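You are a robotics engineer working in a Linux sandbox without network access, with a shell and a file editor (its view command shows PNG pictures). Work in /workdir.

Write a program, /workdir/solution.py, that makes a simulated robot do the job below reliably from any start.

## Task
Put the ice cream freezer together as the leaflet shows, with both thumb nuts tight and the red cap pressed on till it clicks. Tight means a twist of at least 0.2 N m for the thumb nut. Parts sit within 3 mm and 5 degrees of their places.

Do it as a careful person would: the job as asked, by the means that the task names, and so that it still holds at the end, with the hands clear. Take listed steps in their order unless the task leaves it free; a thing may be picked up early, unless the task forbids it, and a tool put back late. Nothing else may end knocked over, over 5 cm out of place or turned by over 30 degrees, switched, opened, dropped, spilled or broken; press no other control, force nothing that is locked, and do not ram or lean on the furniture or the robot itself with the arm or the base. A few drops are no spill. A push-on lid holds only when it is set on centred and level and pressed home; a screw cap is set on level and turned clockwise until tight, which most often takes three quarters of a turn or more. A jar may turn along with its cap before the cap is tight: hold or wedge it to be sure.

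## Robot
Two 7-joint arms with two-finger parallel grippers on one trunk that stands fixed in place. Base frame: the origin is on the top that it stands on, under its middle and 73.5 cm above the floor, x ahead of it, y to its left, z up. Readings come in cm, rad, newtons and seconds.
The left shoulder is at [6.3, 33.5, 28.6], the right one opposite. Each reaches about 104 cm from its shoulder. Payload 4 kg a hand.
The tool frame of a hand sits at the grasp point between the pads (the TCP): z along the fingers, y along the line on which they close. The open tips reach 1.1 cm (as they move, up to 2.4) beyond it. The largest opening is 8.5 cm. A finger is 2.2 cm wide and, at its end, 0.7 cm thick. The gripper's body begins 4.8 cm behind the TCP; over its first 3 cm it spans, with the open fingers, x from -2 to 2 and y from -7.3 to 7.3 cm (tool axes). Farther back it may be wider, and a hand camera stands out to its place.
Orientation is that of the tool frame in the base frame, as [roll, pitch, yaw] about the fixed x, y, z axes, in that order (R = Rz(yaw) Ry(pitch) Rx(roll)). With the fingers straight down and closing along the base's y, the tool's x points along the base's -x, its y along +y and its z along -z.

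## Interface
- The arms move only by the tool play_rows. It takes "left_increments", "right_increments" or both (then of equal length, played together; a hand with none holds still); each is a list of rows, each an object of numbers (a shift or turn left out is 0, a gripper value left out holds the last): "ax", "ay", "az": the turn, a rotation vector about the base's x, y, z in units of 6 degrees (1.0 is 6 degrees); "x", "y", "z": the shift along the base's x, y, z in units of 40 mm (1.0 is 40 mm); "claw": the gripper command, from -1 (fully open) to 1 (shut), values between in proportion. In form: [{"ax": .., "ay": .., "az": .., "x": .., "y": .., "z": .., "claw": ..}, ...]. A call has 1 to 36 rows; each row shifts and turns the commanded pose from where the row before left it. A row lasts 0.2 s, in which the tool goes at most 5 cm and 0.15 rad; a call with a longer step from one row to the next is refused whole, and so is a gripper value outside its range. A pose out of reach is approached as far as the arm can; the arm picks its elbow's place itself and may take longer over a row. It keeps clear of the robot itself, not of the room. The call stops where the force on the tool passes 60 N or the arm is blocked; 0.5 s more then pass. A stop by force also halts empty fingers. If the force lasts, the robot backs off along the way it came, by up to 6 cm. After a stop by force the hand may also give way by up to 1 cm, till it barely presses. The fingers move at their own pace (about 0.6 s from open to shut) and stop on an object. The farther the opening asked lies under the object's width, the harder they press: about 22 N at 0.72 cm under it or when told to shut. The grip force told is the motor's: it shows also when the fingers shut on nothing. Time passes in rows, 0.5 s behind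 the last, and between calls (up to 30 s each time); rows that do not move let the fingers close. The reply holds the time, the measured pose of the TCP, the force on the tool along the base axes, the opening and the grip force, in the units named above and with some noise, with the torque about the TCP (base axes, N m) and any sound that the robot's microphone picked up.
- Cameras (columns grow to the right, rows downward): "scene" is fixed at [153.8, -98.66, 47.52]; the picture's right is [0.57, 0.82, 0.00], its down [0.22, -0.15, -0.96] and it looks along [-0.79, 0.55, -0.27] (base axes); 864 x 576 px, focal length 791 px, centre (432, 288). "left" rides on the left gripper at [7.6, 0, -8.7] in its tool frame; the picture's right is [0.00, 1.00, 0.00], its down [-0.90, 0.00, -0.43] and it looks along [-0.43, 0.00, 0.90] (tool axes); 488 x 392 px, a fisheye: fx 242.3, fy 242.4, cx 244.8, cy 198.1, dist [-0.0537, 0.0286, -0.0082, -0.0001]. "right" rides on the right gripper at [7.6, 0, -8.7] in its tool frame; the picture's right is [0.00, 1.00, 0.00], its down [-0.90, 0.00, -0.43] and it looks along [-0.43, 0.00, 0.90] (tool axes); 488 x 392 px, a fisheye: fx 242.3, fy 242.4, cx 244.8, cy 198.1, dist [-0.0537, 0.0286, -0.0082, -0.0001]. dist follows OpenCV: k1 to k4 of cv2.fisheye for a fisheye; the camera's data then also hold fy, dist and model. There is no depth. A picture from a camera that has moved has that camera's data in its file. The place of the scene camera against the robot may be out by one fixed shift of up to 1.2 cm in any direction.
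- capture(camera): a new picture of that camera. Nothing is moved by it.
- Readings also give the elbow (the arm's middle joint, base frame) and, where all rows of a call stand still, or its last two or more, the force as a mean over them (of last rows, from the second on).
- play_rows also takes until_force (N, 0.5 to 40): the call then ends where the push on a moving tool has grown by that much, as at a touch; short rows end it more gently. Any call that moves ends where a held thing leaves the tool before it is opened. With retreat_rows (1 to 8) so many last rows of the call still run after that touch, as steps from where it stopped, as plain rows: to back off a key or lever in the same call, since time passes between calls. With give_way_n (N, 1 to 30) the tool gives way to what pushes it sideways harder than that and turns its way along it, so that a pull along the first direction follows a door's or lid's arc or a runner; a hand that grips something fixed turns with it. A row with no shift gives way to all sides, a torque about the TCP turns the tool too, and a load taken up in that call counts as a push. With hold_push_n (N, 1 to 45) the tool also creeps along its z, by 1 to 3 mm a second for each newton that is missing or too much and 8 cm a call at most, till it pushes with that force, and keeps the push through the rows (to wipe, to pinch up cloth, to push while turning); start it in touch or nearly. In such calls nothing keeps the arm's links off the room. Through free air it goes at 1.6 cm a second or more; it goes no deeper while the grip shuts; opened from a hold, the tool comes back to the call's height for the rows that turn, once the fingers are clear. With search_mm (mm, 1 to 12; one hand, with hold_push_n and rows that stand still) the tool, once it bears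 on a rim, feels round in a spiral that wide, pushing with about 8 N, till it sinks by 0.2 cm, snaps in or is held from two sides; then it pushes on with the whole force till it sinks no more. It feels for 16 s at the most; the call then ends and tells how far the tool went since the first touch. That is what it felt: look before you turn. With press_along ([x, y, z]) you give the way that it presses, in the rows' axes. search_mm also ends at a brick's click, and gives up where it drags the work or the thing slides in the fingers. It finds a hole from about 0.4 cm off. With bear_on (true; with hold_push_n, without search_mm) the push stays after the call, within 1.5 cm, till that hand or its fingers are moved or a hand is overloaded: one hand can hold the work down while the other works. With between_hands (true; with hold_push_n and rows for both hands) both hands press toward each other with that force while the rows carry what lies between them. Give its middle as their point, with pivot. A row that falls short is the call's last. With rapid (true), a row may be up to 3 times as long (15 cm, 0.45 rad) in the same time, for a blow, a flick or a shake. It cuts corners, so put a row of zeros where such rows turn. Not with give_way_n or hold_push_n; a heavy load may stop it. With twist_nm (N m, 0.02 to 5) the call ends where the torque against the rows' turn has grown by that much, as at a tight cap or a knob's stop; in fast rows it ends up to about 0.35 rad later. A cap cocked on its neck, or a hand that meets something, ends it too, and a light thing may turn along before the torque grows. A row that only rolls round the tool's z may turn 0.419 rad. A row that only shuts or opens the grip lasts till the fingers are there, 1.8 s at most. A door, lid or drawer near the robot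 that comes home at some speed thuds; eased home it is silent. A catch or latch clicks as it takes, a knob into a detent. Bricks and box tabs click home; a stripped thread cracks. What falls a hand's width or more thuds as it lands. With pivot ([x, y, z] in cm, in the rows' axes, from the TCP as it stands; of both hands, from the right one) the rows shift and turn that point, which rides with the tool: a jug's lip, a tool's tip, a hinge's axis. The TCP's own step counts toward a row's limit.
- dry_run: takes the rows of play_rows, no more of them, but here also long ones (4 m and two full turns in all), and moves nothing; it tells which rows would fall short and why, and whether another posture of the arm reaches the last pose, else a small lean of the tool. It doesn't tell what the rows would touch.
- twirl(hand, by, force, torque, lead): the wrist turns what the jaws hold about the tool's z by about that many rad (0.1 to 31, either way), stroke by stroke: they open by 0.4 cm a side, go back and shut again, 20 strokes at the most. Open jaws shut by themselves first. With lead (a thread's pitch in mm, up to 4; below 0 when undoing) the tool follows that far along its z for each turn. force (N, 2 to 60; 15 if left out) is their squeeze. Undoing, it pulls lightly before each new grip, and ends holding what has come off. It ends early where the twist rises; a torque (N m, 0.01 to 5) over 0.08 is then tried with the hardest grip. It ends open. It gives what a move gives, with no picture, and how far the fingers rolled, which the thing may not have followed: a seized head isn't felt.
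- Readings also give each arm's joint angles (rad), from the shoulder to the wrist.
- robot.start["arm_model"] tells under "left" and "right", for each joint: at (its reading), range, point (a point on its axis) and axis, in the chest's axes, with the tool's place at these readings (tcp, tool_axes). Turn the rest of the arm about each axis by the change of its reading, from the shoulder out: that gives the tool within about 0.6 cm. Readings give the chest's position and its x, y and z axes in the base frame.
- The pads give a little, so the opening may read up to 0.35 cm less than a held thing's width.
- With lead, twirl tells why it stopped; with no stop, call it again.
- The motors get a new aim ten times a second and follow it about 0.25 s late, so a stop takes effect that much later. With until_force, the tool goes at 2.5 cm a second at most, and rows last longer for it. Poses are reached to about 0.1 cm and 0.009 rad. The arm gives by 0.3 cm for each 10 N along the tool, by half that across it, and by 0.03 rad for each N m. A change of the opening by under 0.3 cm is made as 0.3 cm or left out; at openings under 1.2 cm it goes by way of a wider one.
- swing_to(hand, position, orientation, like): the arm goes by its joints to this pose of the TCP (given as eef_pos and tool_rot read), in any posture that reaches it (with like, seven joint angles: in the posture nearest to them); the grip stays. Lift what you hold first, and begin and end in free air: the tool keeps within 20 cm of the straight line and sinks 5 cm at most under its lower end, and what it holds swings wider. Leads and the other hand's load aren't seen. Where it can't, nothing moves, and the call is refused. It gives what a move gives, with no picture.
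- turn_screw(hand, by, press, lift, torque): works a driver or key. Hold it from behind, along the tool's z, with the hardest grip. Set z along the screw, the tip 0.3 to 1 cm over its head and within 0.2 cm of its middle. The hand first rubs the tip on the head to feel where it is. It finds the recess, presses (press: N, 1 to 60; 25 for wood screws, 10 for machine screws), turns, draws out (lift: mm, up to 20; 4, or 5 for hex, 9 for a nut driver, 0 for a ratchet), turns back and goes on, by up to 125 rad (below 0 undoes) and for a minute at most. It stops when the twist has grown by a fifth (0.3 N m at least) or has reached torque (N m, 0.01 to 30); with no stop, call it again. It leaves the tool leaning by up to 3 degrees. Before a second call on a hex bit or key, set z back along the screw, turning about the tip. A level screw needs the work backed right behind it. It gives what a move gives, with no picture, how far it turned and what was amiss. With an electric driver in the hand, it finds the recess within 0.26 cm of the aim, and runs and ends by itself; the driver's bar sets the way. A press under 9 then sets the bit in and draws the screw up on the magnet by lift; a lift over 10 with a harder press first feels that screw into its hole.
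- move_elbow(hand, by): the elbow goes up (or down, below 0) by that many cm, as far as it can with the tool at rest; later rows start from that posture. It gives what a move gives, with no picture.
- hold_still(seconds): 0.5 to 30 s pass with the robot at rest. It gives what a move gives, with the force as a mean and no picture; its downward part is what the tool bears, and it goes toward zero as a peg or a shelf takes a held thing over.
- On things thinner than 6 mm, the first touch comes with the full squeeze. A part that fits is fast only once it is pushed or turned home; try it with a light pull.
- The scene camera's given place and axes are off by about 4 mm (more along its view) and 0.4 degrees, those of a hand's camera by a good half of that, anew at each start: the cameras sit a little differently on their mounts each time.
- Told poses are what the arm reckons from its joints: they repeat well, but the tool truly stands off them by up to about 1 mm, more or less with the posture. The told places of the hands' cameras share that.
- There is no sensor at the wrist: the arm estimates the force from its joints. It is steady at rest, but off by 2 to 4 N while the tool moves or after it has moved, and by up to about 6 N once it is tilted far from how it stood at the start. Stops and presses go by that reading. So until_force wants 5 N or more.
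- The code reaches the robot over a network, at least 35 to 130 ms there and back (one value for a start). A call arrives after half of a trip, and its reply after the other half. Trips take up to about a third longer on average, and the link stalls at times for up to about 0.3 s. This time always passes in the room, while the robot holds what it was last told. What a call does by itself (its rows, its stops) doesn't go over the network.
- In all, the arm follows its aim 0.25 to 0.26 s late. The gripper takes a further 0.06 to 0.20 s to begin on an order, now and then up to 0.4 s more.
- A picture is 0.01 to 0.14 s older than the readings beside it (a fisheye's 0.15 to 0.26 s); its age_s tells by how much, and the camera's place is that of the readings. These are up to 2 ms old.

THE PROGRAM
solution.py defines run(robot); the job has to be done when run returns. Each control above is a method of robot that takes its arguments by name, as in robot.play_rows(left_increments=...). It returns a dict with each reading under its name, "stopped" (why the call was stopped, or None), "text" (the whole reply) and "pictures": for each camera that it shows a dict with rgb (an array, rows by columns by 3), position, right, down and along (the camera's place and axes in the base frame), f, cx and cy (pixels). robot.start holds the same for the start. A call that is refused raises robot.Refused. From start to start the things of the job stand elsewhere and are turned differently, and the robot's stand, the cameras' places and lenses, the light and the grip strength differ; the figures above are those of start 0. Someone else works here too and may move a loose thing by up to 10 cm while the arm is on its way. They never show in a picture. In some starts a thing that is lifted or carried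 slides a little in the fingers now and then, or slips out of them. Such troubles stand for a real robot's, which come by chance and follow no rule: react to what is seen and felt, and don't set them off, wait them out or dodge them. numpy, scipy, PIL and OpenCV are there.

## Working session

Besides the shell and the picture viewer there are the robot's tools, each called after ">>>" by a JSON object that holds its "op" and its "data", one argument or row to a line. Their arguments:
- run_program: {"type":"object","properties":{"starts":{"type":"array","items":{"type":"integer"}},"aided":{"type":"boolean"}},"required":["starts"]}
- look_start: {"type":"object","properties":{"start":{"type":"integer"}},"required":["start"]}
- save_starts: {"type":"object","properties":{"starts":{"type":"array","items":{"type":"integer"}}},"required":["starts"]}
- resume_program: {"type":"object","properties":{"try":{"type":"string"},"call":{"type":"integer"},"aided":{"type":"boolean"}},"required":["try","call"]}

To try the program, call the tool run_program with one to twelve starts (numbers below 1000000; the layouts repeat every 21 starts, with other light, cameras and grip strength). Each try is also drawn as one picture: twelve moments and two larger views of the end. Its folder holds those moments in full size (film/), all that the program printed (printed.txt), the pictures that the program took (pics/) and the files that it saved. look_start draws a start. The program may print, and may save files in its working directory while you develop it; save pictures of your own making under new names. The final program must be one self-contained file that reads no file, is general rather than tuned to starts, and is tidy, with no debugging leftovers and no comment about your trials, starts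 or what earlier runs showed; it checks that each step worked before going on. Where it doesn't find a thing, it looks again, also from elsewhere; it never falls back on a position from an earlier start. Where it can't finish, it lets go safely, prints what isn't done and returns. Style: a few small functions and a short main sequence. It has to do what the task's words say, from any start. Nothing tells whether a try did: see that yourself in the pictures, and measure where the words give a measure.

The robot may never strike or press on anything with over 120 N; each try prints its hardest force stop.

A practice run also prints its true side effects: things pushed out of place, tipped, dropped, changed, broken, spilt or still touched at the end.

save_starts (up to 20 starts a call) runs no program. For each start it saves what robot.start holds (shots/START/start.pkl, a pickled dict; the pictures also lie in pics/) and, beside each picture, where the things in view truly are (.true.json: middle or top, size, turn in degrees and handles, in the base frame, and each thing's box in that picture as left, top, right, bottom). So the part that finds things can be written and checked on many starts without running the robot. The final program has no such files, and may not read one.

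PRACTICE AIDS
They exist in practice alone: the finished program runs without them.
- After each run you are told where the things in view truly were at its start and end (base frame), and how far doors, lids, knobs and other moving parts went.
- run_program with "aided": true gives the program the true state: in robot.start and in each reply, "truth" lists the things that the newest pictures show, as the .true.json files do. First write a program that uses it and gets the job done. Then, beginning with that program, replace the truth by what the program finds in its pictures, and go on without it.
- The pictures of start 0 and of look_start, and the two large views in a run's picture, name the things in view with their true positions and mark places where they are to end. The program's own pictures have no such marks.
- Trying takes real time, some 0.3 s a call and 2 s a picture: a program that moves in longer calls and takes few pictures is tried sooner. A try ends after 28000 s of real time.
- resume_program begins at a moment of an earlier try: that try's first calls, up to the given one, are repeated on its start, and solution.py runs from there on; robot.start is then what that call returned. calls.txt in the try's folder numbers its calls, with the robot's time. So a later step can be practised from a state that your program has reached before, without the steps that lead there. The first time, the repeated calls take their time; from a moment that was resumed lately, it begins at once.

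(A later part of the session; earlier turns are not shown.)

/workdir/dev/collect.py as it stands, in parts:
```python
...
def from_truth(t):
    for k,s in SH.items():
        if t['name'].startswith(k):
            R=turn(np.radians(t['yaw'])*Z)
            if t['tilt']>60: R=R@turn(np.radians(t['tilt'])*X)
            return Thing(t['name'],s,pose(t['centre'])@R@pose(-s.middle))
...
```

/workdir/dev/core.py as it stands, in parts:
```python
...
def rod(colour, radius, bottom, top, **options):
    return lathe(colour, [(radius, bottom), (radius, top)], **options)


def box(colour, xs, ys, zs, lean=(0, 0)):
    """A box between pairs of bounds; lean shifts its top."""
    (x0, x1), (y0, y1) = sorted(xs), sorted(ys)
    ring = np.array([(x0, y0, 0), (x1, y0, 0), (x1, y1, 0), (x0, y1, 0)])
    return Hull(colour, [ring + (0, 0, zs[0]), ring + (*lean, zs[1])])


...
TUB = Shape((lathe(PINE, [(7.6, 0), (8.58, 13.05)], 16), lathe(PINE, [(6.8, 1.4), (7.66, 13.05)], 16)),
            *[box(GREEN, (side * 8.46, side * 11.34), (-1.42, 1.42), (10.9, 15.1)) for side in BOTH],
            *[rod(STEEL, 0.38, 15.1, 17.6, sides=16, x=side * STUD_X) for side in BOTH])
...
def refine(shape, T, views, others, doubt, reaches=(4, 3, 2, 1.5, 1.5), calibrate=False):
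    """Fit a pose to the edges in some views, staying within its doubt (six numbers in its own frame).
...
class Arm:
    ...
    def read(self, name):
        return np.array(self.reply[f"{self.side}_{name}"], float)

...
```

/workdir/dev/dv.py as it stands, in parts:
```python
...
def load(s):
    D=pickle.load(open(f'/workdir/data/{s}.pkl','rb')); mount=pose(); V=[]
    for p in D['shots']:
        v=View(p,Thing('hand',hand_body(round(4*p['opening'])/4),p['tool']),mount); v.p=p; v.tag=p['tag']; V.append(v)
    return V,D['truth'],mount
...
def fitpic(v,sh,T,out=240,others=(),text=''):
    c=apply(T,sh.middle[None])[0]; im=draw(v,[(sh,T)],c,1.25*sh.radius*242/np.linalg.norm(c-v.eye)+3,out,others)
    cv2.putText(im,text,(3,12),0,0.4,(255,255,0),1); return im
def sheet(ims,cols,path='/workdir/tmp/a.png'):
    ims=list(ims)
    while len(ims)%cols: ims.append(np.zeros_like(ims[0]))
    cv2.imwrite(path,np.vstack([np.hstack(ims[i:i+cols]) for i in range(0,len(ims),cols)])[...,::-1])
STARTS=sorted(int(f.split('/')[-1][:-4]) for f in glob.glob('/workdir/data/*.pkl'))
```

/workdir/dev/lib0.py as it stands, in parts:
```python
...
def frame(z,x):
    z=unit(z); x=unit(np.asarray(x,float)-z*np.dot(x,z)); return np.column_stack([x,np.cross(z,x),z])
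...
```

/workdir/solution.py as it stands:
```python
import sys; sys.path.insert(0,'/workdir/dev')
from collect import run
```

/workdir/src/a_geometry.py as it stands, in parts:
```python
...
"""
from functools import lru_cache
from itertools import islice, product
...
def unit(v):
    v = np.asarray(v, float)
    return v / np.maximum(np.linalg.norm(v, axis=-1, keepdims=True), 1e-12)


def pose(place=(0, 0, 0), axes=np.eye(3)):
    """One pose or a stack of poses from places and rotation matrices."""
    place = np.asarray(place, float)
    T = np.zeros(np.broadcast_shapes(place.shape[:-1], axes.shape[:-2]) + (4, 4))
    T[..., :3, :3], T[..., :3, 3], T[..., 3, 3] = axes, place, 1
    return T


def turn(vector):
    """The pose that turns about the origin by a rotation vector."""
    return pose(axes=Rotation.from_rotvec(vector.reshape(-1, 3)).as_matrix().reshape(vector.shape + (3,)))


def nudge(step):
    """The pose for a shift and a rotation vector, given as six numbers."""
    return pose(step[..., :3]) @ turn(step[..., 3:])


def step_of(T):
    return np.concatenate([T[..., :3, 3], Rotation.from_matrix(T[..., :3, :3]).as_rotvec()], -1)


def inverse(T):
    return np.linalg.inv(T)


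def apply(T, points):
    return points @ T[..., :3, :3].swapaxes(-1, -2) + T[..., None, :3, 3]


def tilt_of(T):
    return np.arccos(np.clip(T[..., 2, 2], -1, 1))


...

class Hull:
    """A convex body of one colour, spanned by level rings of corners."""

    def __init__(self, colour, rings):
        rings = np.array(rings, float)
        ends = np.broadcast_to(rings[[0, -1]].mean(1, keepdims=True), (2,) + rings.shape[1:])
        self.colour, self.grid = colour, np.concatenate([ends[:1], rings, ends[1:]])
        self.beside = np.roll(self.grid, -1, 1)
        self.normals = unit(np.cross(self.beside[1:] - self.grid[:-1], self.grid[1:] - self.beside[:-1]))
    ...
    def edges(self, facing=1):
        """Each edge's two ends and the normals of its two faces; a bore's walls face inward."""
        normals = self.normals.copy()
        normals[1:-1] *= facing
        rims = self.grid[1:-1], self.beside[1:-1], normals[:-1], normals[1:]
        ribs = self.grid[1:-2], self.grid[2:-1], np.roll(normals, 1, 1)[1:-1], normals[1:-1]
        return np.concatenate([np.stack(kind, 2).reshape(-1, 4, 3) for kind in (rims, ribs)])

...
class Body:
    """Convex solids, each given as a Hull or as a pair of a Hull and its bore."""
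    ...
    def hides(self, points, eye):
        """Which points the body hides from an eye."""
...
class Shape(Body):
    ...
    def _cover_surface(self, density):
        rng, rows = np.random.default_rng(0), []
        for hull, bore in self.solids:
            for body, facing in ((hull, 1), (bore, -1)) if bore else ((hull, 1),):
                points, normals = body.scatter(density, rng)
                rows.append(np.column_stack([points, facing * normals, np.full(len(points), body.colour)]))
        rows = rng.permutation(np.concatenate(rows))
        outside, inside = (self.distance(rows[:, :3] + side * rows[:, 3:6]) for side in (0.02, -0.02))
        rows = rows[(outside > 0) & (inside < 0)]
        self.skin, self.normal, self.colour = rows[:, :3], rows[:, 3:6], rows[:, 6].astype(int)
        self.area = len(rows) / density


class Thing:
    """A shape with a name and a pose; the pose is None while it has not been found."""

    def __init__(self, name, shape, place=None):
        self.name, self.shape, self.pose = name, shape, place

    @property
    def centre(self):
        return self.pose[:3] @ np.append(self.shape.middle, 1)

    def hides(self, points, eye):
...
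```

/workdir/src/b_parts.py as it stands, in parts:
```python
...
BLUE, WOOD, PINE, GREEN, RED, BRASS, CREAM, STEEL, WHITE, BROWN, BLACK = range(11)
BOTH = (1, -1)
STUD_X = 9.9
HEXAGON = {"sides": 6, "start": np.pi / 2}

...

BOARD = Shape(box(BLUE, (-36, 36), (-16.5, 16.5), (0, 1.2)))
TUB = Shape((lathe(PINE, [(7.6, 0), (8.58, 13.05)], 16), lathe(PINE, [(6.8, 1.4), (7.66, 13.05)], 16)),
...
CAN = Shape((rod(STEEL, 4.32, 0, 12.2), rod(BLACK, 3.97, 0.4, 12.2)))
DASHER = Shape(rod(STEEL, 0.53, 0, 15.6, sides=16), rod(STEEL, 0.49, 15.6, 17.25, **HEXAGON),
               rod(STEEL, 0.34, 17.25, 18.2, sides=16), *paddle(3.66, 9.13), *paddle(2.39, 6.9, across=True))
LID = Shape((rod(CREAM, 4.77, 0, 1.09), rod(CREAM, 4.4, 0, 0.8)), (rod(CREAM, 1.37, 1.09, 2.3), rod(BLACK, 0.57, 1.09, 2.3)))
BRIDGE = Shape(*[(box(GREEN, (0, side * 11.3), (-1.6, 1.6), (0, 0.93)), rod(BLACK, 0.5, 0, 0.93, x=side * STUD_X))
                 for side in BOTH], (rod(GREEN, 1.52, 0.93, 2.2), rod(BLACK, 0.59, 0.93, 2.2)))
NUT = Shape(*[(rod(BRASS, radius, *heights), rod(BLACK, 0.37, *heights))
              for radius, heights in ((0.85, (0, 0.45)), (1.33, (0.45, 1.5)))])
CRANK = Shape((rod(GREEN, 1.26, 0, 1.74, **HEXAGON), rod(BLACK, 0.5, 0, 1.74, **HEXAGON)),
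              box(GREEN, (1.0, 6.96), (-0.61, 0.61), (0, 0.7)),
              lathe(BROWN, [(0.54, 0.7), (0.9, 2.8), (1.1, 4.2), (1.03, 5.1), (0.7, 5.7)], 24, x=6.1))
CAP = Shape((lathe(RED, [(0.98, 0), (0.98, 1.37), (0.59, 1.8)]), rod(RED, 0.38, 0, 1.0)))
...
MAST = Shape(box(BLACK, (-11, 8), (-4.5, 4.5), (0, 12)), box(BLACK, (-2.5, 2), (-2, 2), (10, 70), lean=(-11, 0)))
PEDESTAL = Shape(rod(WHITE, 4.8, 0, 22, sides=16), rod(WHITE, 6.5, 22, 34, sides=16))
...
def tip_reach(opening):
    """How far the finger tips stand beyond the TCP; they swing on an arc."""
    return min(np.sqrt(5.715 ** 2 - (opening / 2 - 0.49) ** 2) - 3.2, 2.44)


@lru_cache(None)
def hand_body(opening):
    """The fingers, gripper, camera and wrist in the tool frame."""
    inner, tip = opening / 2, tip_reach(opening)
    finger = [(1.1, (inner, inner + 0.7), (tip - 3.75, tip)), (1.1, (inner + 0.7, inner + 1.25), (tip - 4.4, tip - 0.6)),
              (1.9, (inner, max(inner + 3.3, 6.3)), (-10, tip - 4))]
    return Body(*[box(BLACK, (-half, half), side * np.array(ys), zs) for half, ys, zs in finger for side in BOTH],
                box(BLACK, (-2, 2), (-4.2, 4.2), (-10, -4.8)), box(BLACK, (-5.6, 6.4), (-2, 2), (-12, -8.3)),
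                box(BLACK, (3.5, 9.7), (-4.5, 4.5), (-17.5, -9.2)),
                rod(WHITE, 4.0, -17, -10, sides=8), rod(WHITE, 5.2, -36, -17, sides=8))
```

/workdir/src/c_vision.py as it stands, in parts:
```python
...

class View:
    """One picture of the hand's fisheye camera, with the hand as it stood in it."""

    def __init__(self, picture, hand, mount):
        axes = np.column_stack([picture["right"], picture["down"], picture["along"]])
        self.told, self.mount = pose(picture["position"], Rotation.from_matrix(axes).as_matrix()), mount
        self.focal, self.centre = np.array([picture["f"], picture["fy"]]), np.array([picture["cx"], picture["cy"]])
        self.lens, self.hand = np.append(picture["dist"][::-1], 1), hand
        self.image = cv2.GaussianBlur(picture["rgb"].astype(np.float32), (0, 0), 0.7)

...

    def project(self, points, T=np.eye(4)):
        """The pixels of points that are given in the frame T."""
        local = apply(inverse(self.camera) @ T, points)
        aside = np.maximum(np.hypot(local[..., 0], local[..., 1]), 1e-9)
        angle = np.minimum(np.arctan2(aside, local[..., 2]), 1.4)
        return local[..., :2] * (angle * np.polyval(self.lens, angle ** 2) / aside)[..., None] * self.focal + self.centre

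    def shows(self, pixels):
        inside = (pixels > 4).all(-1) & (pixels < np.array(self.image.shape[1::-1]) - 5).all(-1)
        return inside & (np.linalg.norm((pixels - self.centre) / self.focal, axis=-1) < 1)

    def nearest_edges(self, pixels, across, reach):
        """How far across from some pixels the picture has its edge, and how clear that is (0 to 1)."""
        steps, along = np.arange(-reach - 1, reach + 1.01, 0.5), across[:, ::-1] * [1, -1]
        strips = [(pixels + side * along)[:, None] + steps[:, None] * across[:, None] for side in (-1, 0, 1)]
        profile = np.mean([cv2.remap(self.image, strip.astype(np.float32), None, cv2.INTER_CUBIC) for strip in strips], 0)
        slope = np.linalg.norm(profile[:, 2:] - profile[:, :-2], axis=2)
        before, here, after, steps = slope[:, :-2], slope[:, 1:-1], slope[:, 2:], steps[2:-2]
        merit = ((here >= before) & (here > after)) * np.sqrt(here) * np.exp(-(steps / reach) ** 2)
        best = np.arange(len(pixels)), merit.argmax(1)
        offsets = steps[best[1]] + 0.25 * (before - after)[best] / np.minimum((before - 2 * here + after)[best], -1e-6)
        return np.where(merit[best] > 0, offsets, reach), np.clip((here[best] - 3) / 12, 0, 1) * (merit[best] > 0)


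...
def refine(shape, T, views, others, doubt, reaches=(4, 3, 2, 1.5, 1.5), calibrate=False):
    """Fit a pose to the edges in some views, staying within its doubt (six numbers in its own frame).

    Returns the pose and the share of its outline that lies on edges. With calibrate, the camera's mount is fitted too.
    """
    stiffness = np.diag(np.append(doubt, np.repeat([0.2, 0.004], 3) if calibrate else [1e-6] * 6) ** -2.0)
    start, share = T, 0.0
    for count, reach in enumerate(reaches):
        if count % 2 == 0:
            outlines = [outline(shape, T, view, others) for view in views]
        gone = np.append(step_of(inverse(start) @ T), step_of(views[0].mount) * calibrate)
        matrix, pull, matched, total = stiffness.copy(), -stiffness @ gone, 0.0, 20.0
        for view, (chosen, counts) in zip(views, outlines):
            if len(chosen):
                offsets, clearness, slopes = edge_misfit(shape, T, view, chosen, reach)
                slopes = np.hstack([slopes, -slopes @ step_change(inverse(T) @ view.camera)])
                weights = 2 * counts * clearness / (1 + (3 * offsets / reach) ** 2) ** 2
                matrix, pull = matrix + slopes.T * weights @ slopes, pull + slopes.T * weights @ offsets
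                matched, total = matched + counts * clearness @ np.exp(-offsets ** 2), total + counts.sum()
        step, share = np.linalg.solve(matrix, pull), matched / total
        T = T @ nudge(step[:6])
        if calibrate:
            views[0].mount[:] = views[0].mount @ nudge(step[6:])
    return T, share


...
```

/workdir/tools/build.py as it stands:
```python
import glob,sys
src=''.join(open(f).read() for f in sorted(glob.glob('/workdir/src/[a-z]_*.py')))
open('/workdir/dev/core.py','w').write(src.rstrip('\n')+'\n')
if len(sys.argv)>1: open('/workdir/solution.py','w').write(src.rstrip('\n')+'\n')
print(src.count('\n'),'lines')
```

View /workdir/tmp/a.png

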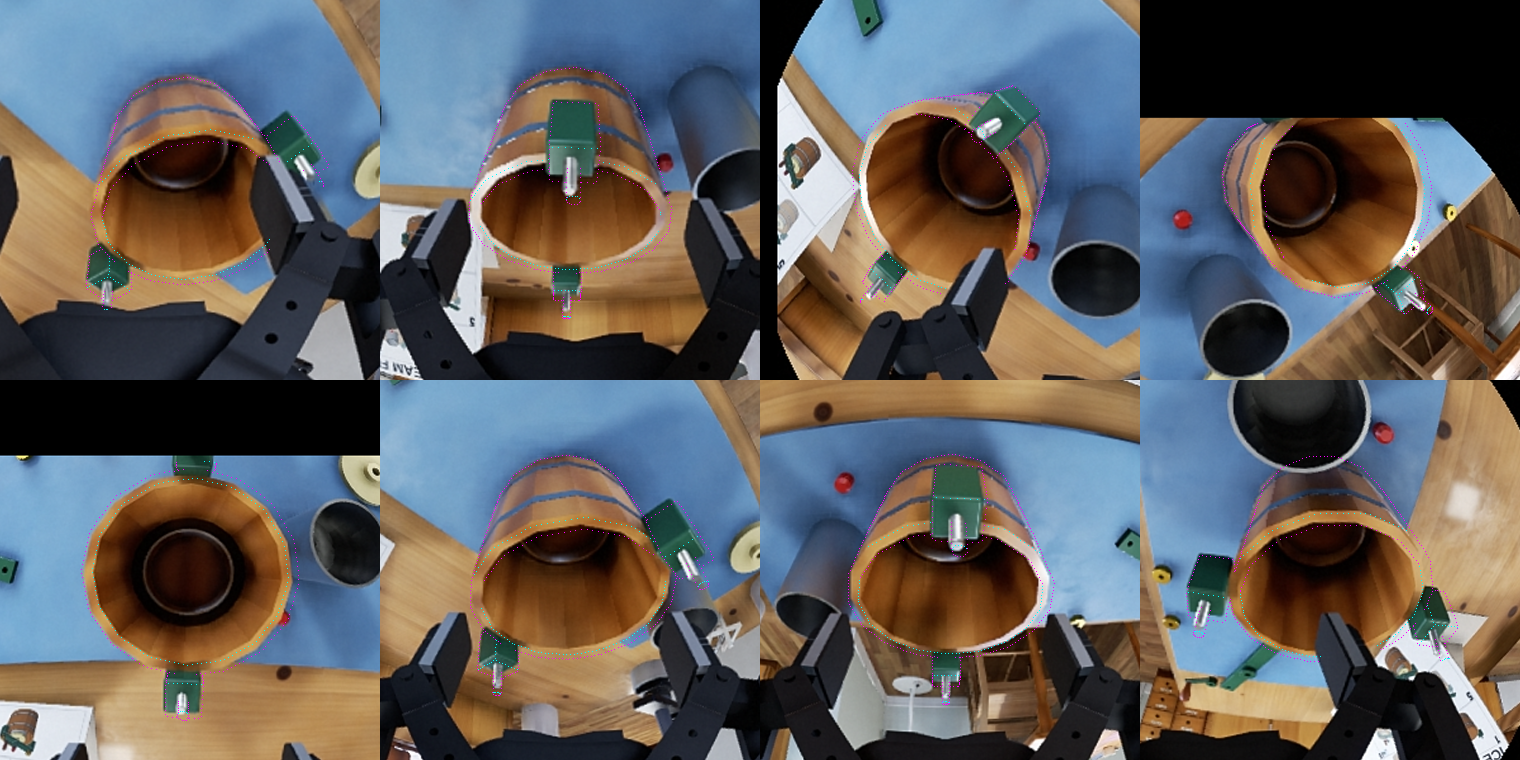

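```bash
cd /workdir && python - <<'EOF'
import sys; sys.path.insert(0,'/workdir/dev')
from dv import *
import json
for s in range(21):
    seen={}
    for c in ('scene','left','right'):
        for t in json.load(open(f'shots/{s}/pics/000_{c}.true.json'))['things']:
            if 'size' in t and from_truth(t): seen[t['name'][:9]]=t['size']
    if s==0: ref=seen; print(ref)
    print(s,{k:v for k,v in seen.items() if v!=ref.get(k)})
V,tr,mount=load(19); print([(t['name'],t['size'],t['foot_top_z']) for t in tr]); print({k:v for k,v in V[0].p.items() if k in('f','fy','cx','cy','dist')})
for n in ('top b','can lid','cream'):
    x=[from_truth(t) for t in tr if t['name'].startswith(n)][0]; mount[:]=pose()
    T,q=refine(x.shape,x.pose,[v for v in V if v.tag=='survey' or n in v.tag],[],[.05,.05,.05,.001,.001,.02],(6,5,4,3,2,2,1.5,1.5),True)
    print(n,step_of(mount)*[1,1,1,57,57,57],round(q,2))
EOF
```

```text
{'pine free': [22.8, 16.9, 17.6], 'cream can': [8.4, 8.4, 12.2], 'dasher': [7.4, 7.3, 18.2], 'can lid': [9.3, 9.3, 2.3], 'top bridg': [22.6, 3.2, 2.2], 'freezer c': [8.4, 2.5, 5.7], 'thumb nut': [2.6, 2.6, 1.5], 'crank cap': [2.0, 2.0, 1.8], 'blue past': [72.0, 33.0, 1.2]}
0 {}
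1 {}
2 {}
3 {}
4 {}
5 {}
6 {}
7 {}
8 {}
9 {}
10 {}
11 {}
12 {}
13 {}
14 {}
15 {}
16 {}
17 {}
18 {}
19 {}
20 {}
[('pine freezer tub', [22.8, 16.9, 17.6], [1.2, 18.8]), ('cream can', [8.4, 8.4, 12.2], [1.2, 13.4]), ('dasher', [7.4, 7.3, 18.2], [-3.3, 7.3]), ('can lid', [9.3, 9.3, 2.3], [1.2, 3.5]), ('top bridge', [22.6, 3.2, 2.2], [1.2, 3.4]), ('freezer crank', [8.4, 2.5, 5.7], [0.0, 5.7]), ('thumb nut', [2.6, 2.6, 1.5], [1.2, 2.7]), ('thumb nut', [2.6, 2.6, 1.5], [1.2, 2.7]), ('crank cap', [2.0, 2.0, 1.8], [1.2, 3.0]), ('hand coffee mill', [17.0, 17.0, 20.0], [16.5, 36.5]), ('blue pastry board', [72.0, 33.0, 1.2], [0.0, 1.2]), ('leaflet', [42.0, 19.3, 26.5], [0.0, 26.5]), ('green cutting board', [72.0, 33.0, 1.2], [-15.1, -13.9]), ('pot grate', [18.0, 18.0, 6.8], [-30.4, -23.6]), ('scrap tray', [16.0, 15.0, 2.5], [-36.7, -34.2])]
{'f': 242.3, 'cx': 244.8, 'cy': 198.1, 'fy': 242.4, 'dist': array([-0.05,  0.03, -0.01, -0.  ])}
top b [ 0.02  0.03 -0.16 -0.07 -0.01 -0.06] 0.36
can lid [ 0.01  0.03 -0.06  0.   -0.01 -0.08] 0.33
cream [ 0.03  0.07 -0.04  0.05 -0.06  0.02] 0.25
```

```bash
cd /workdir && python - <<'EOF'
import sys; sys.path.insert(0,'/workdir/dev')
from dv import *
V,tr,mount=load(19)
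x=[from_truth(t) for t in tr if 'tub' in t['name']][0]
for dz in (-1.2,-0.8,-0.4):
  for fs in (1,):
    mount[:]=pose([0,0,dz])
    T,q=refine(TUB,x.pose,V[:12],[],[.05,.05,.05,.001,.001,.02],(4,3,2,2,1.5,1.5),True)
    print(dz,step_of(mount)*[1,1,1,57,57,57],round(q,2))
for fs in (0.94,0.96,0.98):
    mount[:]=pose()
    for v in V: v.focal=np.array([242.3,242.4])*fs
    T,q=refine(TUB,x.pose,V[:12],[],[.05,.05,.05,.001,.001,.02],(4,3,2,2,1.5,1.5),True)
    print(fs,step_of(mount)*[1,1,1,57,57,57],round(q,2))
for s in STARTS:
    p=pickle.load(open(f'data/{s}.pkl','rb'))['shots'][3]; print(s,p['f'],p['cx'],p['cy'],p['age_s'],apply(inverse(p['tool']),p['position'][None])[0])
EOF
```

```text
-1.2 [ 0.02  0.02 -0.03  0.13  0.   -0.  ] 0.3
-0.8 [ 0.02  0.02 -0.03  0.13  0.   -0.  ] 0.3
-0.4 [-0. -0. -0.  0.  0. -0.] 0.0
0.94 [ 0.16  0.19  0.13  0.38 -0.26 -0.04] 0.31
0.96 [ 0.13  0.11  0.03 -0.01 -0.15 -0.12] 0.35
0.98 [ 0.13  0.16 -0.16 -0.06 -0.    0.05] 0.69
0 242.3 244.8 198.1 0.202 [ 7.64 -0.04 -8.65]
1 242.3 244.8 198.1 0.215 [ 7.54  0.07 -8.62]
2 242.3 244.8 198.1 0.218 [ 7.61  0.07 -8.62]
3 242.3 244.8 198.1 0.226 [ 7.61 -0.03 -8.66]
4 242.3 244.8 198.1 0.251 [ 7.59 -0.05 -8.66]
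6 242.3 244.8 198.1 0.252 [ 7.58 -0.06 -8.59]
7 242.3 244.8 198.1 0.19 [ 7.63  0.03 -8.66]
8 242.3 244.8 198.1 0.245 [ 7.66 -0.03 -8.63]
18 242.3 244.8 198.1 0.233 [ 7.62  0.05 -8.65]
19 242.3 244.8 198.1 0.226 [ 7.52 -0.01 -8.53]
20 242.3 244.8 198.1 0.183 [ 7.57  0.04 -8.62]
```

```bash
cd /workdir && python - <<'EOF'
s=open('src/b_parts.py').read()
a=s.index("@lru_cache(None)\ndef hand_body")
s=s[:a]+'''@lru_cache(None)
def gripper_body(opening):
    """The fingers and the palm in the tool frame."""
    inner, tip = opening / 2, tip_reach(opening)
    finger = [(1.1, (inner, inner + 0.7), (tip - 3.75, tip)), (1.1, (inner + 0.7, inner + 1.25), (tip - 4.4, tip - 0.6)),
              (1.9, (inner, max(inner + 3.3, 6.3)), (-10, tip - 4))]
    return Body(*[box(BLACK, (-half, half), side * np.array(ys), zs) for half, ys, zs in finger for side in BOTH],
                box(BLACK, (-2, 2), (-4.2, 4.2), (-10, -4.8)))


@lru_cache(None)
def hand_body(opening):
    """The gripper with its camera and the wrist behind it."""
    return Body(*gripper_body(opening).solids, box(BLACK, (-5.6, 9.7), (-2, 2), (-12, -8.3)),
                box(BLACK, (3.5, 8.5), (-4.5, 4.5), (-17.5, -12)),
                rod(WHITE, 4.0, -17, -10, sides=8), rod(WHITE, 5.2, -36, -17, sides=8))


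'''
open('src/b_parts.py','w').write(s)
EOF
sed -i "s/Thing('hand',hand_body(/Thing('hand',gripper_body(/" dev/dv.py; python tools/build.py; python tools/t2.py | head -11; python - <<'EOF'
import sys; sys.path.insert(0,'/workdir/dev')
from dv import *
for s in (19,0):
    S=pickle.load(open(f'data/{s}.pkl','rb'))['shots']; A=np.array([apply(inverse(p['tool']),p['position'][None])[0] for p in S]); print(A.mean(0),A.std(0))
EOF
```

```text
622 lines
0 [-0.09  0.12 -0.17 -0.01  0.22 -0.11] 0.83
1 [ 0.12 -0.38  0.17 -0.29 -0.39  0.11] 0.79
2 [ 0.01 -0.05  0.39 -0.17 -0.03 -0.14] 0.74
3 [-0.3  -0.17  0.06  0.03 -0.08  0.09] 0.73
4 [ 0.09  0.05  0.27 -0.11  0.19  0.07] 0.82
6 [-0.19 -0.05  0.06  0.05  0.07  0.15] 0.75
7 [ 0.14  0.14 -0.15 -0.15  0.02  0.04] 0.73
8 [-0.18 -0.14  0.2   0.1  -0.04 -0.1 ] 0.79
18 [ 0.03 -0.06 -0.12 -0.22 -0.04 -0.  ] 0.83
19 [ 0.21  0.36 -0.92  0.15 -0.15  0.11] 0.82
20 [ 0.11 -0.05  0.52 -0.19  0.14 -0.11] 0.82
[ 7.57 -0.02 -8.55] [0.04 0.04 0.03]
[ 7.57  0.02 -8.64] [0.04 0.04 0.01]
```

```bash
cd /workdir && python - <<'EOF'
s=open('src/c_vision.py').read()
s=s.replace("np.repeat([0.2, 0.004], 3)","[0.25, 0.25, 0.5, 0.004, 0.004, 0.004]")
open('src/c_vision.py','w').write(s)
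EOF
python tools/build.py; python - <<'EOF'
import sys; sys.path.insert(0,'/workdir/dev')
from dv import *
np.set_printoptions(precision=3)
for s in (19,0,2,7):
    V,tr,mount=load(s); x=[from_truth(t) for t in tr if 'tub' in t['name']][0]
    rel=np.array([inverse(v.p['tool'])@v.told for v in V]); m=rel[0]@nudge(step_of(inverse(rel[0])@rel).mean(0)); d=step_of(inverse(m)@rel)
    print(d.std(0)*[1,1,1,57,57,57])
    if s==0: print(np.column_stack([d*[1,1,1,57,57,57],[v.p['q'][6] for v in V]])[:14])
    for mode in (0,1):
        mount[:]=pose()
        if mode:
            for v in V: v.told=v.p['tool']@m
        T,q=refine(TUB,x.pose,V[:12],[],[.3,.3,.3,.001,.001,.02],(8,6,4,3,2,2,1.5,1.5),True)
        e=np.array([step_of(inverse(T)@refine(TUB,T,[v],[],[.3,.3,.001,.001,.001,.02])[0])[:2] for v in V[8:12]])
        print(s,mode,q,step_of(mount)*[1,1,1,57,57,57],e.std(0))
EOF
```

```text
622 lines
[0.043 0.033 0.034 0.037 0.041 0.042]
19 0 0.8192425461608803 [ 0.216  0.37  -0.925  0.155 -0.153  0.111] [0.013 0.022]
19 1 0.8220075601098483 [ 0.181  0.404 -0.94   0.189 -0.033  0.113] [0.017 0.018]
[0.039 0.031 0.023 0.04  0.045 0.038]
[[-0.006  0.004 -0.047  0.036  0.056 -0.026 -1.766]
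 [ 0.012 -0.008  0.02  -0.018  0.005  0.05  -1.285]
 [ 0.023 -0.034 -0.018 -0.019 -0.014  0.049 -1.04 ]
 [-0.059 -0.056 -0.039 -0.034  0.046 -0.005 -1.197]
 [-0.006 -0.021 -0.006 -0.011  0.051  0.066 -0.969]
 [ 0.022  0.014  0.035  0.013 -0.009 -0.026 -0.365]
 [ 0.02   0.014  0.013 -0.001  0.005 -0.06  -0.059]
 [-0.02  -0.021 -0.017  0.015  0.07  -0.034 -0.443]
 [-0.084 -0.031 -0.025  0.024  0.101  0.038 -2.232]
 [-0.003  0.029  0.004  0.054  0.023 -0.043 -0.771]
 [ 0.038  0.02   0.011  0.015 -0.004 -0.069  0.787]
 [-0.033 -0.009 -0.028  0.093 -0.009 -0.013  2.192]
 [-0.045  0.036  0.016  0.005  0.038  0.021  1.766]
 [ 0.027  0.02   0.026 -0.05  -0.043  0.035  0.853]]
0 0 0.8269313242950862 [-0.09   0.121 -0.169 -0.007  0.223 -0.11 ] [0.012 0.007]
0 1 0.8321398535378374 [-0.12   0.143 -0.23  -0.004  0.26  -0.077] [0.017 0.008]
[0.059 0.053 0.037 0.053 0.056 0.047]
2 0 0.742695637489013 [ 0.01  -0.047  0.386 -0.172 -0.035 -0.137] [0.048 0.02 ]
2 1 0.7444842286095288 [ 0.003 -0.03   0.322 -0.148 -0.007 -0.179] [0.049 0.016]
[0.038 0.037 0.026 0.081 0.061 0.069]
7 0 0.7311284616368098 [ 0.144  0.137 -0.146 -0.145  0.02   0.037] [0.006 0.007]
7 1 0.7266573430134708 [ 0.098  0.104 -0.16  -0.083  0.035  0.054] [0.021 0.009]
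```

```bash
cd /workdir && python - <<'EOF'
s=open('src/c_vision.py').read()
s=s.replace('''class View:
''','''SHADES = {  # each colour as it runs from deep shade to glare, in RGB
    BLUE: [(35, 52, 75), (70, 100, 135), (91, 129, 168), (111, 154, 190), (160, 195, 225)],
    WOOD: [(70, 48, 28), (134, 96, 58), (165, 126, 78), (195, 158, 102), (222, 200, 165)],
    PINE: [(12, 3, 1), (50, 18, 4), (100, 52, 13), (141, 88, 35), (190, 135, 75)],
    GREEN: [(10, 29, 22), (30, 64, 46), (44, 90, 64), (67, 110, 88), (165, 190, 172)],
    RED: [(48, 7, 11), (92, 16, 18), (144, 26, 24), (175, 50, 48), (210, 125, 125)],
    BRASS: [(37, 29, 6), (78, 57, 9), (125, 94, 20), (200, 168, 55), (254, 252, 200)],
    CREAM: [(110, 104, 72), (154, 143, 102), (192, 186, 140), (215, 209, 163), (245, 240, 204)],
    STEEL: [(33, 41, 52), (50, 62, 78), (75, 84, 95), (110, 110, 112), (205, 205, 208)],
    WHITE: [(85, 85, 85), (120, 120, 120), (152, 152, 150), (185, 186, 185), (235, 235, 233)],
    BROWN: [(26, 10, 7), (52, 23, 12), (89, 44, 23), (123, 68, 45), (165, 118, 98)],
    BLACK: [(2, 2, 2), (8, 8, 7), (16, 17, 16), (30, 31, 29), (60, 60, 57)],
}


@lru_cache(None)
def colour_evidence():
    """For each RGB value (in steps of 8), how much it speaks for each colour against board and table: -1 to 1.

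    One more row at the end stands for pixels that tell nothing.
    """
    rgb = 8.0 * np.indices((32, 32, 32)).reshape(3, -1).T + 3.5
    to_tints = np.array([[0.4, 0.4, 0.4], [0.7, 0, -0.7], [0.9, -1.8, 0.9]]).T
    likeness = np.zeros((len(rgb), len(SHADES)))
    for colour, shades in SHADES.items():
        for shade in np.concatenate([np.linspace(a, b, 5) for a, b in zip(shades, shades[1:])]):
            spread = 5 + 0.06 * shade.mean()
            likeness[:, colour] += (1 + (((rgb - shade) @ to_tints / spread) ** 2).sum(1) / 6) ** -4.5 / spread ** 3
    ground = 2 * likeness[:, [BLUE, WOOD]].sum(1, keepdims=True) - 2 * likeness * np.isin(list(SHADES), (BLUE, WOOD)) + 2e-5
    return np.vstack([(likeness - ground) / (likeness + ground), np.zeros(len(SHADES))]).astype(np.float32)


class View:
''')
s=s.replace('''    def nearest_edges(''','''    def colour_codes(self, known):
        """Each pixel's row in colour_evidence, with the hand and the known things blanked out."""
        blank = np.uint8(~self.shows(np.dstack(np.indices(self.image.shape[:2])[::-1])))
        for thing in (self.hand, *known):
            for hull, _ in thing.shape.solids:
                ends = hull.edges()[:, :2]
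                pixels = self.project(np.linspace(ends[:, 0], ends[:, 1], 5).reshape(-1, 3), thing.pose)
                if self.shows(pixels).any():
                    cv2.fillConvexPoly(blank, cv2.convexHull(np.int32(pixels.round())), 1)
        return np.where(cv2.dilate(blank, None), -1, self.image.astype(int) // 8 @ [1024, 32, 1])

    def nearest_edges(''')
s+='''# ---------------------------------------------------------------- finding a shape in pictures

class Search:
    """Looks for a shape in some views: by its colours first, then by its edges."""

    def __init__(self, shape, views, known, board):
        self.shape, self.views, self.known, self.board = shape, views, known, board
        self.codes = [view.colour_codes(known) for view in views]
        self.rng = np.random.default_rng(len(views))

    def evidence(self, points, poses, colours):
        """For each view, how well its pixels agree with the colours of points."""
        for view, codes in zip(self.views, self.codes):
            column, row = np.moveaxis((view.project(points, poses) + 0.5).astype(int), -1, 0)
            yield colour_evidence()[codes[row.clip(0, len(codes) - 1), column.clip(0, codes.shape[1] - 1)], colours]

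    def merit(self, poses, count=SAMPLES):
        """The area, per view, that the shape at each pose covers with the right colours, less the wrong."""
        shape, total = self.shape, 0
        centres = apply(poses, shape.middle[None])[:, 0]
        for view, agreement in zip(self.views, self.evidence(shape.skin[:count], poses, shape.colour[:count])):
            side = (np.einsum("nk,nkd->nd", view.eye - centres, poses[:, :3, :3]) @ SIDES.T).argmax(1)
            total = total + (agreement * shape.seen[side, :count]).mean(1)
        return total * shape.area / len(self.views)

    def settle(self, poses):
        """The poses, lowered or lifted till the shape rests on the board or the table."""
        corners = apply(poses, self.shape.corners[::1 + len(self.shape.corners) // 70])
        return pose((ground_height(self.board, corners) - corners[..., 2]).max(1)[:, None] * Z) @ poses

    def seeds(self, low, high, tumbled):
        """Poses strewn over the places between two corners that show the shape's colours."""
        shape, rng = self.shape, self.rng
        points = rng.uniform(low, high, (int(np.clip(np.prod(high - low) * 30 / shape.area, 5000, 100000)), 3))
        colour = np.bincount(shape.colour, shape.seen.mean(0).resize(len(shape.colour)) if False else None).argmax()
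        return points


'''
open('src/c_vision.py','w').write(s)
EOF
python - <<'EOF'
s=open('/workdir/src/c_vision.py').read()
a=s.index("    def seeds(self")
s=s[:a]+'''    def seeds(self, low, high, tumbled):
        """Poses strewn over those places between two corners that show the shape's main colour."""
        shape, rng, count = self.shape, self.rng, 3000
        points = rng.uniform(low, high, (int(np.clip(30 * np.prod(high - low) / shape.area, 10000, 100000)), 3))
        votes = sum(self.evidence(points, pose(), shape.main_colour))
        spots = rng.choice(points[np.argsort(-votes)[:len(points) // 100]], count)
        lying = rng.random((count, 1, 1)) < tumbled
        poses = np.where(lying, pose(axes=Rotation.random(count, rng).as_matrix()), turn(rng.uniform(0, 7, (count, 1)) * Z))
        poses = pose(spots) @ poses @ pose(-rng.choice(shape.skin[shape.colour == shape.main_colour], count))
        return np.where(rng.random((count, 1, 1)) < 0.7, self.settle(poses), poses)

    def improve(self, poses, scale, tumbled):
        """For each pose, the best of some random changes to it."""
        shape, tries = self.shape, 24
        spread = scale * np.array([1, 1, 1, 0, 0, 0]) * shape.radius ** 0.7 + scale * np.array([0, 0, 0, tumbled > 0, tumbled > 0, 1])
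        steps = self.rng.normal(size=(len(poses), tries, 6)) * spread * self.rng.random((len(poses), tries, 6)) ** 2
        steps[:, 0] = 0
        changed = poses[:, None] @ pose(shape.middle) @ nudge(steps) @ pose(-shape.middle)
        changed[:, 1::2] = self.settle(changed[:, 1::2].reshape(-1, 4, 4)).reshape(len(poses), -1, 4, 4)
        merits = self.merit(changed.reshape(-1, 4, 4)).reshape(-1, tries)
        return changed[np.arange(len(poses)), merits.argmax(1)], merits.max(1)

    def best(self, low, high, tumbled):
        """The likeliest pose between two corners, and how well it fits (0 to 1)."""
        poses = self.seeds(np.array(low, float), np.array(high, float), tumbled)
        merits = self.merit(poses, SAMPLES // 3)
        for keep, scale in zip((60, 60, 40, 30, 24, 20, 16, 12, 12, 12), np.geomspace(0.9, 0.12, 10)):
            poses, merits = self.improve(poses[np.argsort(-merits)[:keep]], scale, tumbled)
        doubt = [0.5, 0.5, 0.5, *[0.2 if tumbled else 1e-3] * 2, 0.2]
        fits = [refine(self.shape, T, self.views, self.known, doubt) for T in poses[np.argsort(-merits)[:8]]]
        fill = self.merit(np.array([T for T, _ in fits])) / merits.max()
        return max(((T, share * min(part, 1)) for (T, share), part in zip(fits, fill)), key=lambda fit: fit[1]), merits.max()


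def ground_height(board, points):
    """The height of the board or the bare table under points."""
    if board.pose is None:
        return 0 * points[..., 2]
    return BOARD_TOP * (np.abs(apply(inverse(board.pose), points))[..., :2] < BOARD.corners.max(0)[:2]).all(-1)


'''
open('/workdir/src/c_vision.py','w').write(s)
s=open('/workdir/src/b_parts.py').read()
s=s.replace("STUD_X = 9.9\n","BOARD_TOP, STUD_X = 1.2, 9.9\n").replace("(-16.5, 16.5), (0, 1.2))","(-16.5, 16.5), (0, BOARD_TOP))")
open('/workdir/src/b_parts.py','w').write(s)
s=open('/workdir/src/a_geometry.py').read()
s=s.replace('''        self.area = len(rows) / density
''','''        self.area = len(rows) / density

    @cached_property
    def seen(self):
        """How much of each of the first surface points shows toward each of the SIDES."""
        points, normals = self.skin[:SAMPLES], self.normal[:SAMPLES]
        return np.array([(normals * unit(eye - points)).sum(1).clip(0) * ~self.hides(points + 0.02 * normals, eye)
                         for eye in self.middle + (20 + self.radius) * SIDES])

    @cached_property
    def main_colour(self):
        return np.bincount(self.colour[:SAMPLES], self.seen[SIDES[:, 2] > 0.85].sum(0)).argmax()
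''')
s=s.replace("from functools import lru_cache","from functools import cached_property, lru_cache")
s=s.replace('''class Hull:''','''SAMPLES = 150
SIDES = np.array([(np.sqrt(1 - z * z) * np.cos(2.4 * k), np.sqrt(1 - z * z) * np.sin(2.4 * k), z)
                  for k, z in enumerate(np.linspace(-0.997, 0.997, 300))])


class Hull:''')
open('/workdir/src/a_geometry.py','w').write(s)
EOF
cd /workdir; python tools/build.py
cat > tools/t3.py <<'EOF'
import sys; sys.path.insert(0,'/workdir/dev')
from dv import *
ORDER=[('tub',TUB,0),('top b',BRIDGE,.5),('cream',CAN,.5),('can lid',LID,.5),('dasher',DASHER,.7),('freezer crank',CRANK,.6),('crank cap',CAP,.5),('thumb',NUT,.5),('thumb',NUT,.5)]
ims=[]
for s in (map(int,sys.argv[1:]) if len(sys.argv)>1 else STARTS):
    V,tr,mount=load(s); SV=[v for v in V if v.tag=='survey']
    fixed=[Thing('',MAST,pose()),Thing('',PEDESTAL,pose([6,-33,0]))]; known=list(fixed); board=Thing('board',BOARD); out=[]
    for n,sh,tum in [('blue',BOARD,0)]+ORDER:
        t0=time.time()
        (T,q),m=Search(sh,SV,known,board).best((-15,-45,0),(102,2,min(3+2*sh.radius,14) if sh is not BOARD else 2),tum)
        if sh is TUB: T,q=refine(TUB,T,[v for v in V if v.tag=='survey' or 'tub' in v.tag],known,[1,1,1,.001,.001,.1],(8,6,4,3,2,2,1.5,1.5),True)
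        x=Thing(n,sh,T); t=min([t for t in tr if n in t['name']],key=lambda t:np.linalg.norm(x.centre-t['centre']))
        if sh is BOARD: board=x
        else: known.append(x)
        e=np.linalg.norm(x.centre-t['centre']); dt=np.degrees(tilt_of(T))-t['tilt']
        out.append(f"{n[-5:]} {q:.2f}/{m/sh.area:.2f}"+(f" !!{e:.1f},{dt:.0f}" if e>0.5 or abs(dt)>12 else '')+f" {time.time()-t0:.0f}s")
        if e>0.5 or abs(dt)>12:
            for v in sorted(SV,key=lambda v:np.linalg.norm(v.eye-x.centre))[:2]: ims.append(fitpic(v,sh,T,200,text=f'{s} {n}'))
    print(s,' | '.join(out),flush=True)
if ims: sheet(ims[:48],8)
EOF
python tools/t3.py 0 1 2
```

```text
752 lines
0 blue 0.09/0.24 !!31.7,0 1s | tub 0.53/0.03 1s | top b 0.77/0.15 1s | cream 0.29/0.02 !!0.9,8 1s | n lid 0.46/0.16 !!1.4,179 1s | asher 0.18/0.06 !!66.5,24 2s | crank 0.30/0.02 !!3.3,-79 1s | k cap 0.64/0.07 1s | thumb 0.49/0.07 !!0.0,46 1s | thumb 0.33/0.01 !!0.2,29 1s
1 blue 0.08/0.17 !!24.3,0 1s | tub 0.79/0.05 1s | top b 0.76/0.13 1s | cream 0.57/0.05 1s | n lid 0.41/0.09 !!1.1,173 1s | asher 0.20/0.09 !!78.5,-61 1s | crank 0.74/0.06 1s | k cap 0.67/0.06 1s | thumb 0.49/0.06 1s | thumb 0.49/0.06 1s
2 blue 0.08/0.20 !!27.7,0 1s | tub 0.72/0.05 1s | top b 0.65/0.14 1s | cream 0.50/0.03 1s | n lid 0.57/0.06 1s | asher 0.11/0.09 !!82.6,-38 1s | crank 0.68/0.05 1s | k cap 0.63/0.06 1s | thumb 0.43/0.06 !!0.5,89 1s | thumb 0.34/0.02 1s
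```

```bash
cd /workdir && python - <<'EOF'
s=open('src/c_vision.py').read()
a=s.index("    def project(self"); b=s.index("    def shows(self")
s=s[:a]+'''    def pixels(self, local):
        aside = np.maximum(np.hypot(local[..., 0], local[..., 1]), 1e-9)
        angle = np.minimum(np.arctan2(aside, local[..., 2]), 1.4)
        return local[..., :2] * (angle * np.polyval(self.lens, angle ** 2) / aside)[..., None] * self.focal + self.centre

    def project(self, points, T=np.eye(4)):
        """The pixels of points that are given in the frame T."""
        return self.pixels(apply(inverse(self.camera) @ T, points))

'''+s[b:]
a=s.index("    def evidence(self"); b=s.index("def ground_height")
s=s[:a]+'''    def evidence(self, points, poses, colours):
        """For each view, how well its pixels agree with the colours of points, and how near these are."""
        for view, codes in zip(self.views, self.codes):
            local = apply(inverse(view.camera) @ poses, points)
            column, row = np.moveaxis((view.pixels(local) + 0.5).astype(int), -1, 0)
            found = codes[row.clip(0, len(codes) - 1), column.clip(0, codes.shape[1] - 1)]
            yield colour_evidence()[found, colours], 900 / np.einsum("...k,...k", local, local).clip(100)

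    def merit(self, poses, count=SAMPLES):
        """How much of the pictures the shape at each pose covers with the right colours, less the wrong."""
        shape, total = self.shape, 0
        centres = apply(poses, shape.middle[None])[:, 0]
        for view, (agreement, nearness) in zip(self.views, self.evidence(shape.skin[:count], poses, shape.colour[:count])):
            side = (np.einsum("nk,nkd->nd", view.eye - centres, poses[:, :3, :3]) @ SIDES.T).argmax(1)
            total = total + (agreement * nearness * shape.seen[side, :count]).mean(1)
        return total

    def settle(self, poses, aloft):
        """The poses, set down on the board or the table; a share of them may stay aloft."""
        corners = apply(poses, self.shape.corners[::1 + len(self.shape.corners) // 70])
        lift = (ground_height(self.board, corners) - corners[..., 2]).max(-1)
        return pose(np.where(self.rng.random(lift.shape) < aloft, lift.clip(0), lift)[..., None] * Z) @ poses

    def seeds(self, low, high, loose):
        """Poses strewn over those places between two corners that show the shape's main colour."""
        shape, rng, count = self.shape, self.rng, 3000
        points = rng.uniform(low, high, (int(np.clip(30 * np.prod(high - low) / shape.area, 10000, 100000)), 3))
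        votes = sum(agreement for agreement, _ in self.evidence(points, pose(), shape.main_colour))
        spots = rng.choice(points[np.argsort(-votes)[:len(points) // 100]], count)
        lying = rng.random((count, 1, 1)) < 0.6 * loose
        poses = np.where(lying, pose(axes=Rotation.random(count, rng).as_matrix()), turn(rng.uniform(0, 7, (count, 1)) * Z))
        poses = pose(spots) @ poses @ pose(-rng.choice(shape.skin[shape.colour == shape.main_colour], count))
        return self.settle(poses, 0.3 * loose)

    def improve(self, poses, scale, loose):
        """For each pose, the best of some random changes to it."""
        shape, size = self.shape, (len(poses), 24, 6)
        steps = self.rng.normal(size=size) * self.rng.random(size) ** 2 * scale * [*[shape.radius ** 0.7] * 3, loose, loose, 1]
        changed = self.settle(poses[:, None] @ pose(shape.middle) @ nudge(steps) @ pose(-shape.middle), 0.4 * loose)
        changed[:, 0] = poses
        merits = self.merit(changed.reshape(-1, 4, 4)).reshape(size[:2])
        return changed[np.arange(len(poses)), merits.argmax(1)], merits.max(1)

    def best(self, low, high, loose):
        """The likeliest pose between two corners, and how well it fits (0 to 1). What is loose may lie any way up."""
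        poses = self.seeds(np.array(low, float), np.array(high, float), loose)
        merits = self.merit(poses, SAMPLES // 3)
        for keep, scale in zip((60, 60, 40, 30, 24, 20, 16, 12, 12, 12), np.geomspace(0.9, 0.12, 10)):
            poses, merits = self.improve(poses[np.argsort(-merits)[:keep]], scale, loose)
        doubt = [0.5, 0.5, 0.5, *[0.2 if loose else 1e-3] * 2, 0.2]
        fits = [refine(self.shape, T, self.views, self.known, doubt) for T in poses[np.argsort(-merits)[:8]]]
        fill = self.merit(np.array([T for T, _ in fits])) / merits.max()
        return max(((T, share * min(part, 1)) for (T, share), part in zip(fits, fill)), key=lambda fit: fit[1]), merits.max()


'''+s[b:]
s=s.replace("np.abs(apply(inverse(board.pose), points))[..., :2] < BOARD.corners.max(0)[:2]).all(-1)","np.abs(apply(inverse(board.pose), points))[..., :2] < BOARD.corners.max(0)[:2]).all(-1)")
open('src/c_vision.py','w').write(s)
s=open('tools/t3.py').read()
s=s.replace("else 2),tum)","else 2),tum>0)").replace("{m/sh.area:.2f}","{m:.2f}")
open('tools/t3.py','w').write(s)
EOF
python tools/build.py; python tools/t3.py
```

```text
755 lines
0 blue 0.14/0.69 !!3.8,0 1s | tub 0.83/0.14 1s | top b 0.81/0.74 1s | cream 0.52/0.16 1s | n lid 0.29/0.59 !!0.6,167 1s | asher 0.37/0.30 !!0.5,5 1s | crank 0.38/0.11 !!2.7,-89 1s | k cap 0.72/0.34 1s | thumb 0.71/0.50 1s | thumb 0.39/0.09 !!0.3,33 1s
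1 blue 0.09/0.70 !!5.5,0 1s | tub 0.79/0.31 1s | top b 0.73/0.71 1s | cream 0.63/0.28 1s | n lid 0.69/0.33 1s | asher 0.19/0.38 !!76.3,-40 1s | crank 0.77/0.32 1s | k cap 0.67/0.39 !!0.5,179 1s | thumb 0.51/0.37 !!0.2,13 1s | thumb 0.48/0.37 1s
2 blue 0.16/0.72 !!1.3,0 1s | tub 0.74/0.22 1s | top b 0.64/0.78 1s | cream 0.59/0.21 1s | n lid 0.65/0.33 1s | asher 0.13/0.49 !!73.6,12 1s | crank 0.07/0.02 !!78.0,51 1s | k cap 0.72/0.36 1s | thumb 0.40/0.38 !!0.5,148 1s | thumb 0.50/0.12 1s
3 blue 0.15/0.53 !!5.9,0 1s | tub 0.44/0.34 !!0.7,0 1s | top b 0.59/0.66 !!1.0,1 1s | cream 0.37/0.24 !!0.6,2 1s | n lid 0.42/0.77 !!0.3,179 1s | asher 0.17/0.41 !!73.5,3 1s | crank 0.51/0.23 !!0.8,4 1s | k cap 0.40/0.25 !!0.8,149 1s | thumb 0.58/0.22 !!1.5,32 1s | thumb nan/0.00 !!91.7,-27 1s
4 blue 0.12/0.59 !!3.5,0 1s | tub 0.80/0.18 1s | top b 0.77/0.78 1s | cream 0.61/0.38 1s | n lid 0.33/0.56 !!0.8,168 1s | asher 0.55/0.46 1s | crank 0.06/0.01 !!40.9,-28 1s | k cap 0.77/0.38 1s | thumb 0.66/0.58 1s | thumb 0.57/0.21 1s
6 blue 0.15/0.76 !!1.1,0 1s | tub 0.23/0.19 !!1.1,0 1s | top b 0.69/0.78 1s | cream 0.26/0.23 1s | n lid 0.52/0.28 !!1.1,164 1s | asher 0.16/0.72 !!43.0,127 1s | crank 0.12/0.05 !!40.9,-36 1s | k cap 0.52/0.44 1s | thumb 0.44/0.39 !!0.8,63 1s | thumb 0.31/0.24 !!1.0,18 1s
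7 blue 0.18/0.59 !!10.4,0 1s | tub 0.52/0.32 1s | top b 0.68/0.55 1s | cream 0.53/0.44 1s | n lid 0.62/0.28 1s | asher 0.39/0.49 2s | crank 0.13/0.10 !!37.8,25 1s | k cap 0.70/0.42 1s | thumb 0.61/0.37 1s | thumb 0.34/0.22 !!0.3,67 1s
8 blue 0.22/0.66 !!2.6,0 1s | tub 0.78/0.27 1s | top b 0.74/0.47 1s | cream 0.69/0.34 1s | n lid 0.06/0.07 !!42.2,84 1s | asher 0.62/0.51 2s | crank 0.08/0.01 !!25.0,4 1s | k cap 0.77/0.50 1s | thumb 0.41/0.28 !!0.3,29 1s | thumb 0.53/0.25 !!0.1,173 1s
18 blue 0.15/0.62 !!5.6,0 1s | tub 0.83/0.23 1s | top b 0.79/0.59 1s | cream 0.32/0.23 1s | n lid 0.40/0.62 !!0.5,172 1s | asher 0.22/0.48 !!51.3,120 1s | crank 0.32/0.05 !!2.2,30 1s | k cap 0.78/0.40 !!0.5,178 1s | thumb 0.68/0.41 1s | thumb 0.47/0.13 !!0.4,80 1s
19 blue 0.12/0.68 !!4.7,0 1s | tub 0.79/0.19 1s | top b 0.81/0.64 1s | cream 0.54/0.17 1s | n lid 0.35/0.51 !!0.3,159 1s | asher 0.22/0.28 !!85.5,-30 1s | crank 0.80/0.18 1s | k cap 0.56/0.19 1s | thumb 0.62/0.41 1s | thumb 0.54/0.34 !!0.3,179 1s
20 blue 0.14/0.66 !!11.3,0 1s | tub 0.39/0.15 !!0.6,0 2s | top b 0.49/0.66 !!0.7,2 1s | cream 0.44/0.17 !!0.6,0 1s | n lid 0.24/0.50 !!0.9,172 1s | asher 0.25/0.48 !!76.8,-37 1s | crank 0.30/0.05 !!72.6,60 1s | k cap 0.35/0.39 !!0.3,113 1s | thumb 0.33/0.40 !!0.6,50 1s | thumb 0.32/0.30 !!1.6,42 1s/workdir/dev/core.py:503: RuntimeWarning: divide by zero encountered in divide
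  fill = self.merit(np.array([T for T, _ in fits])) / merits.max()
/workdir/dev/core.py:503: RuntimeWarning: invalid value encountered in divide
  fill = self.merit(np.array([T for T, _ in fits])) / merits.max()
```

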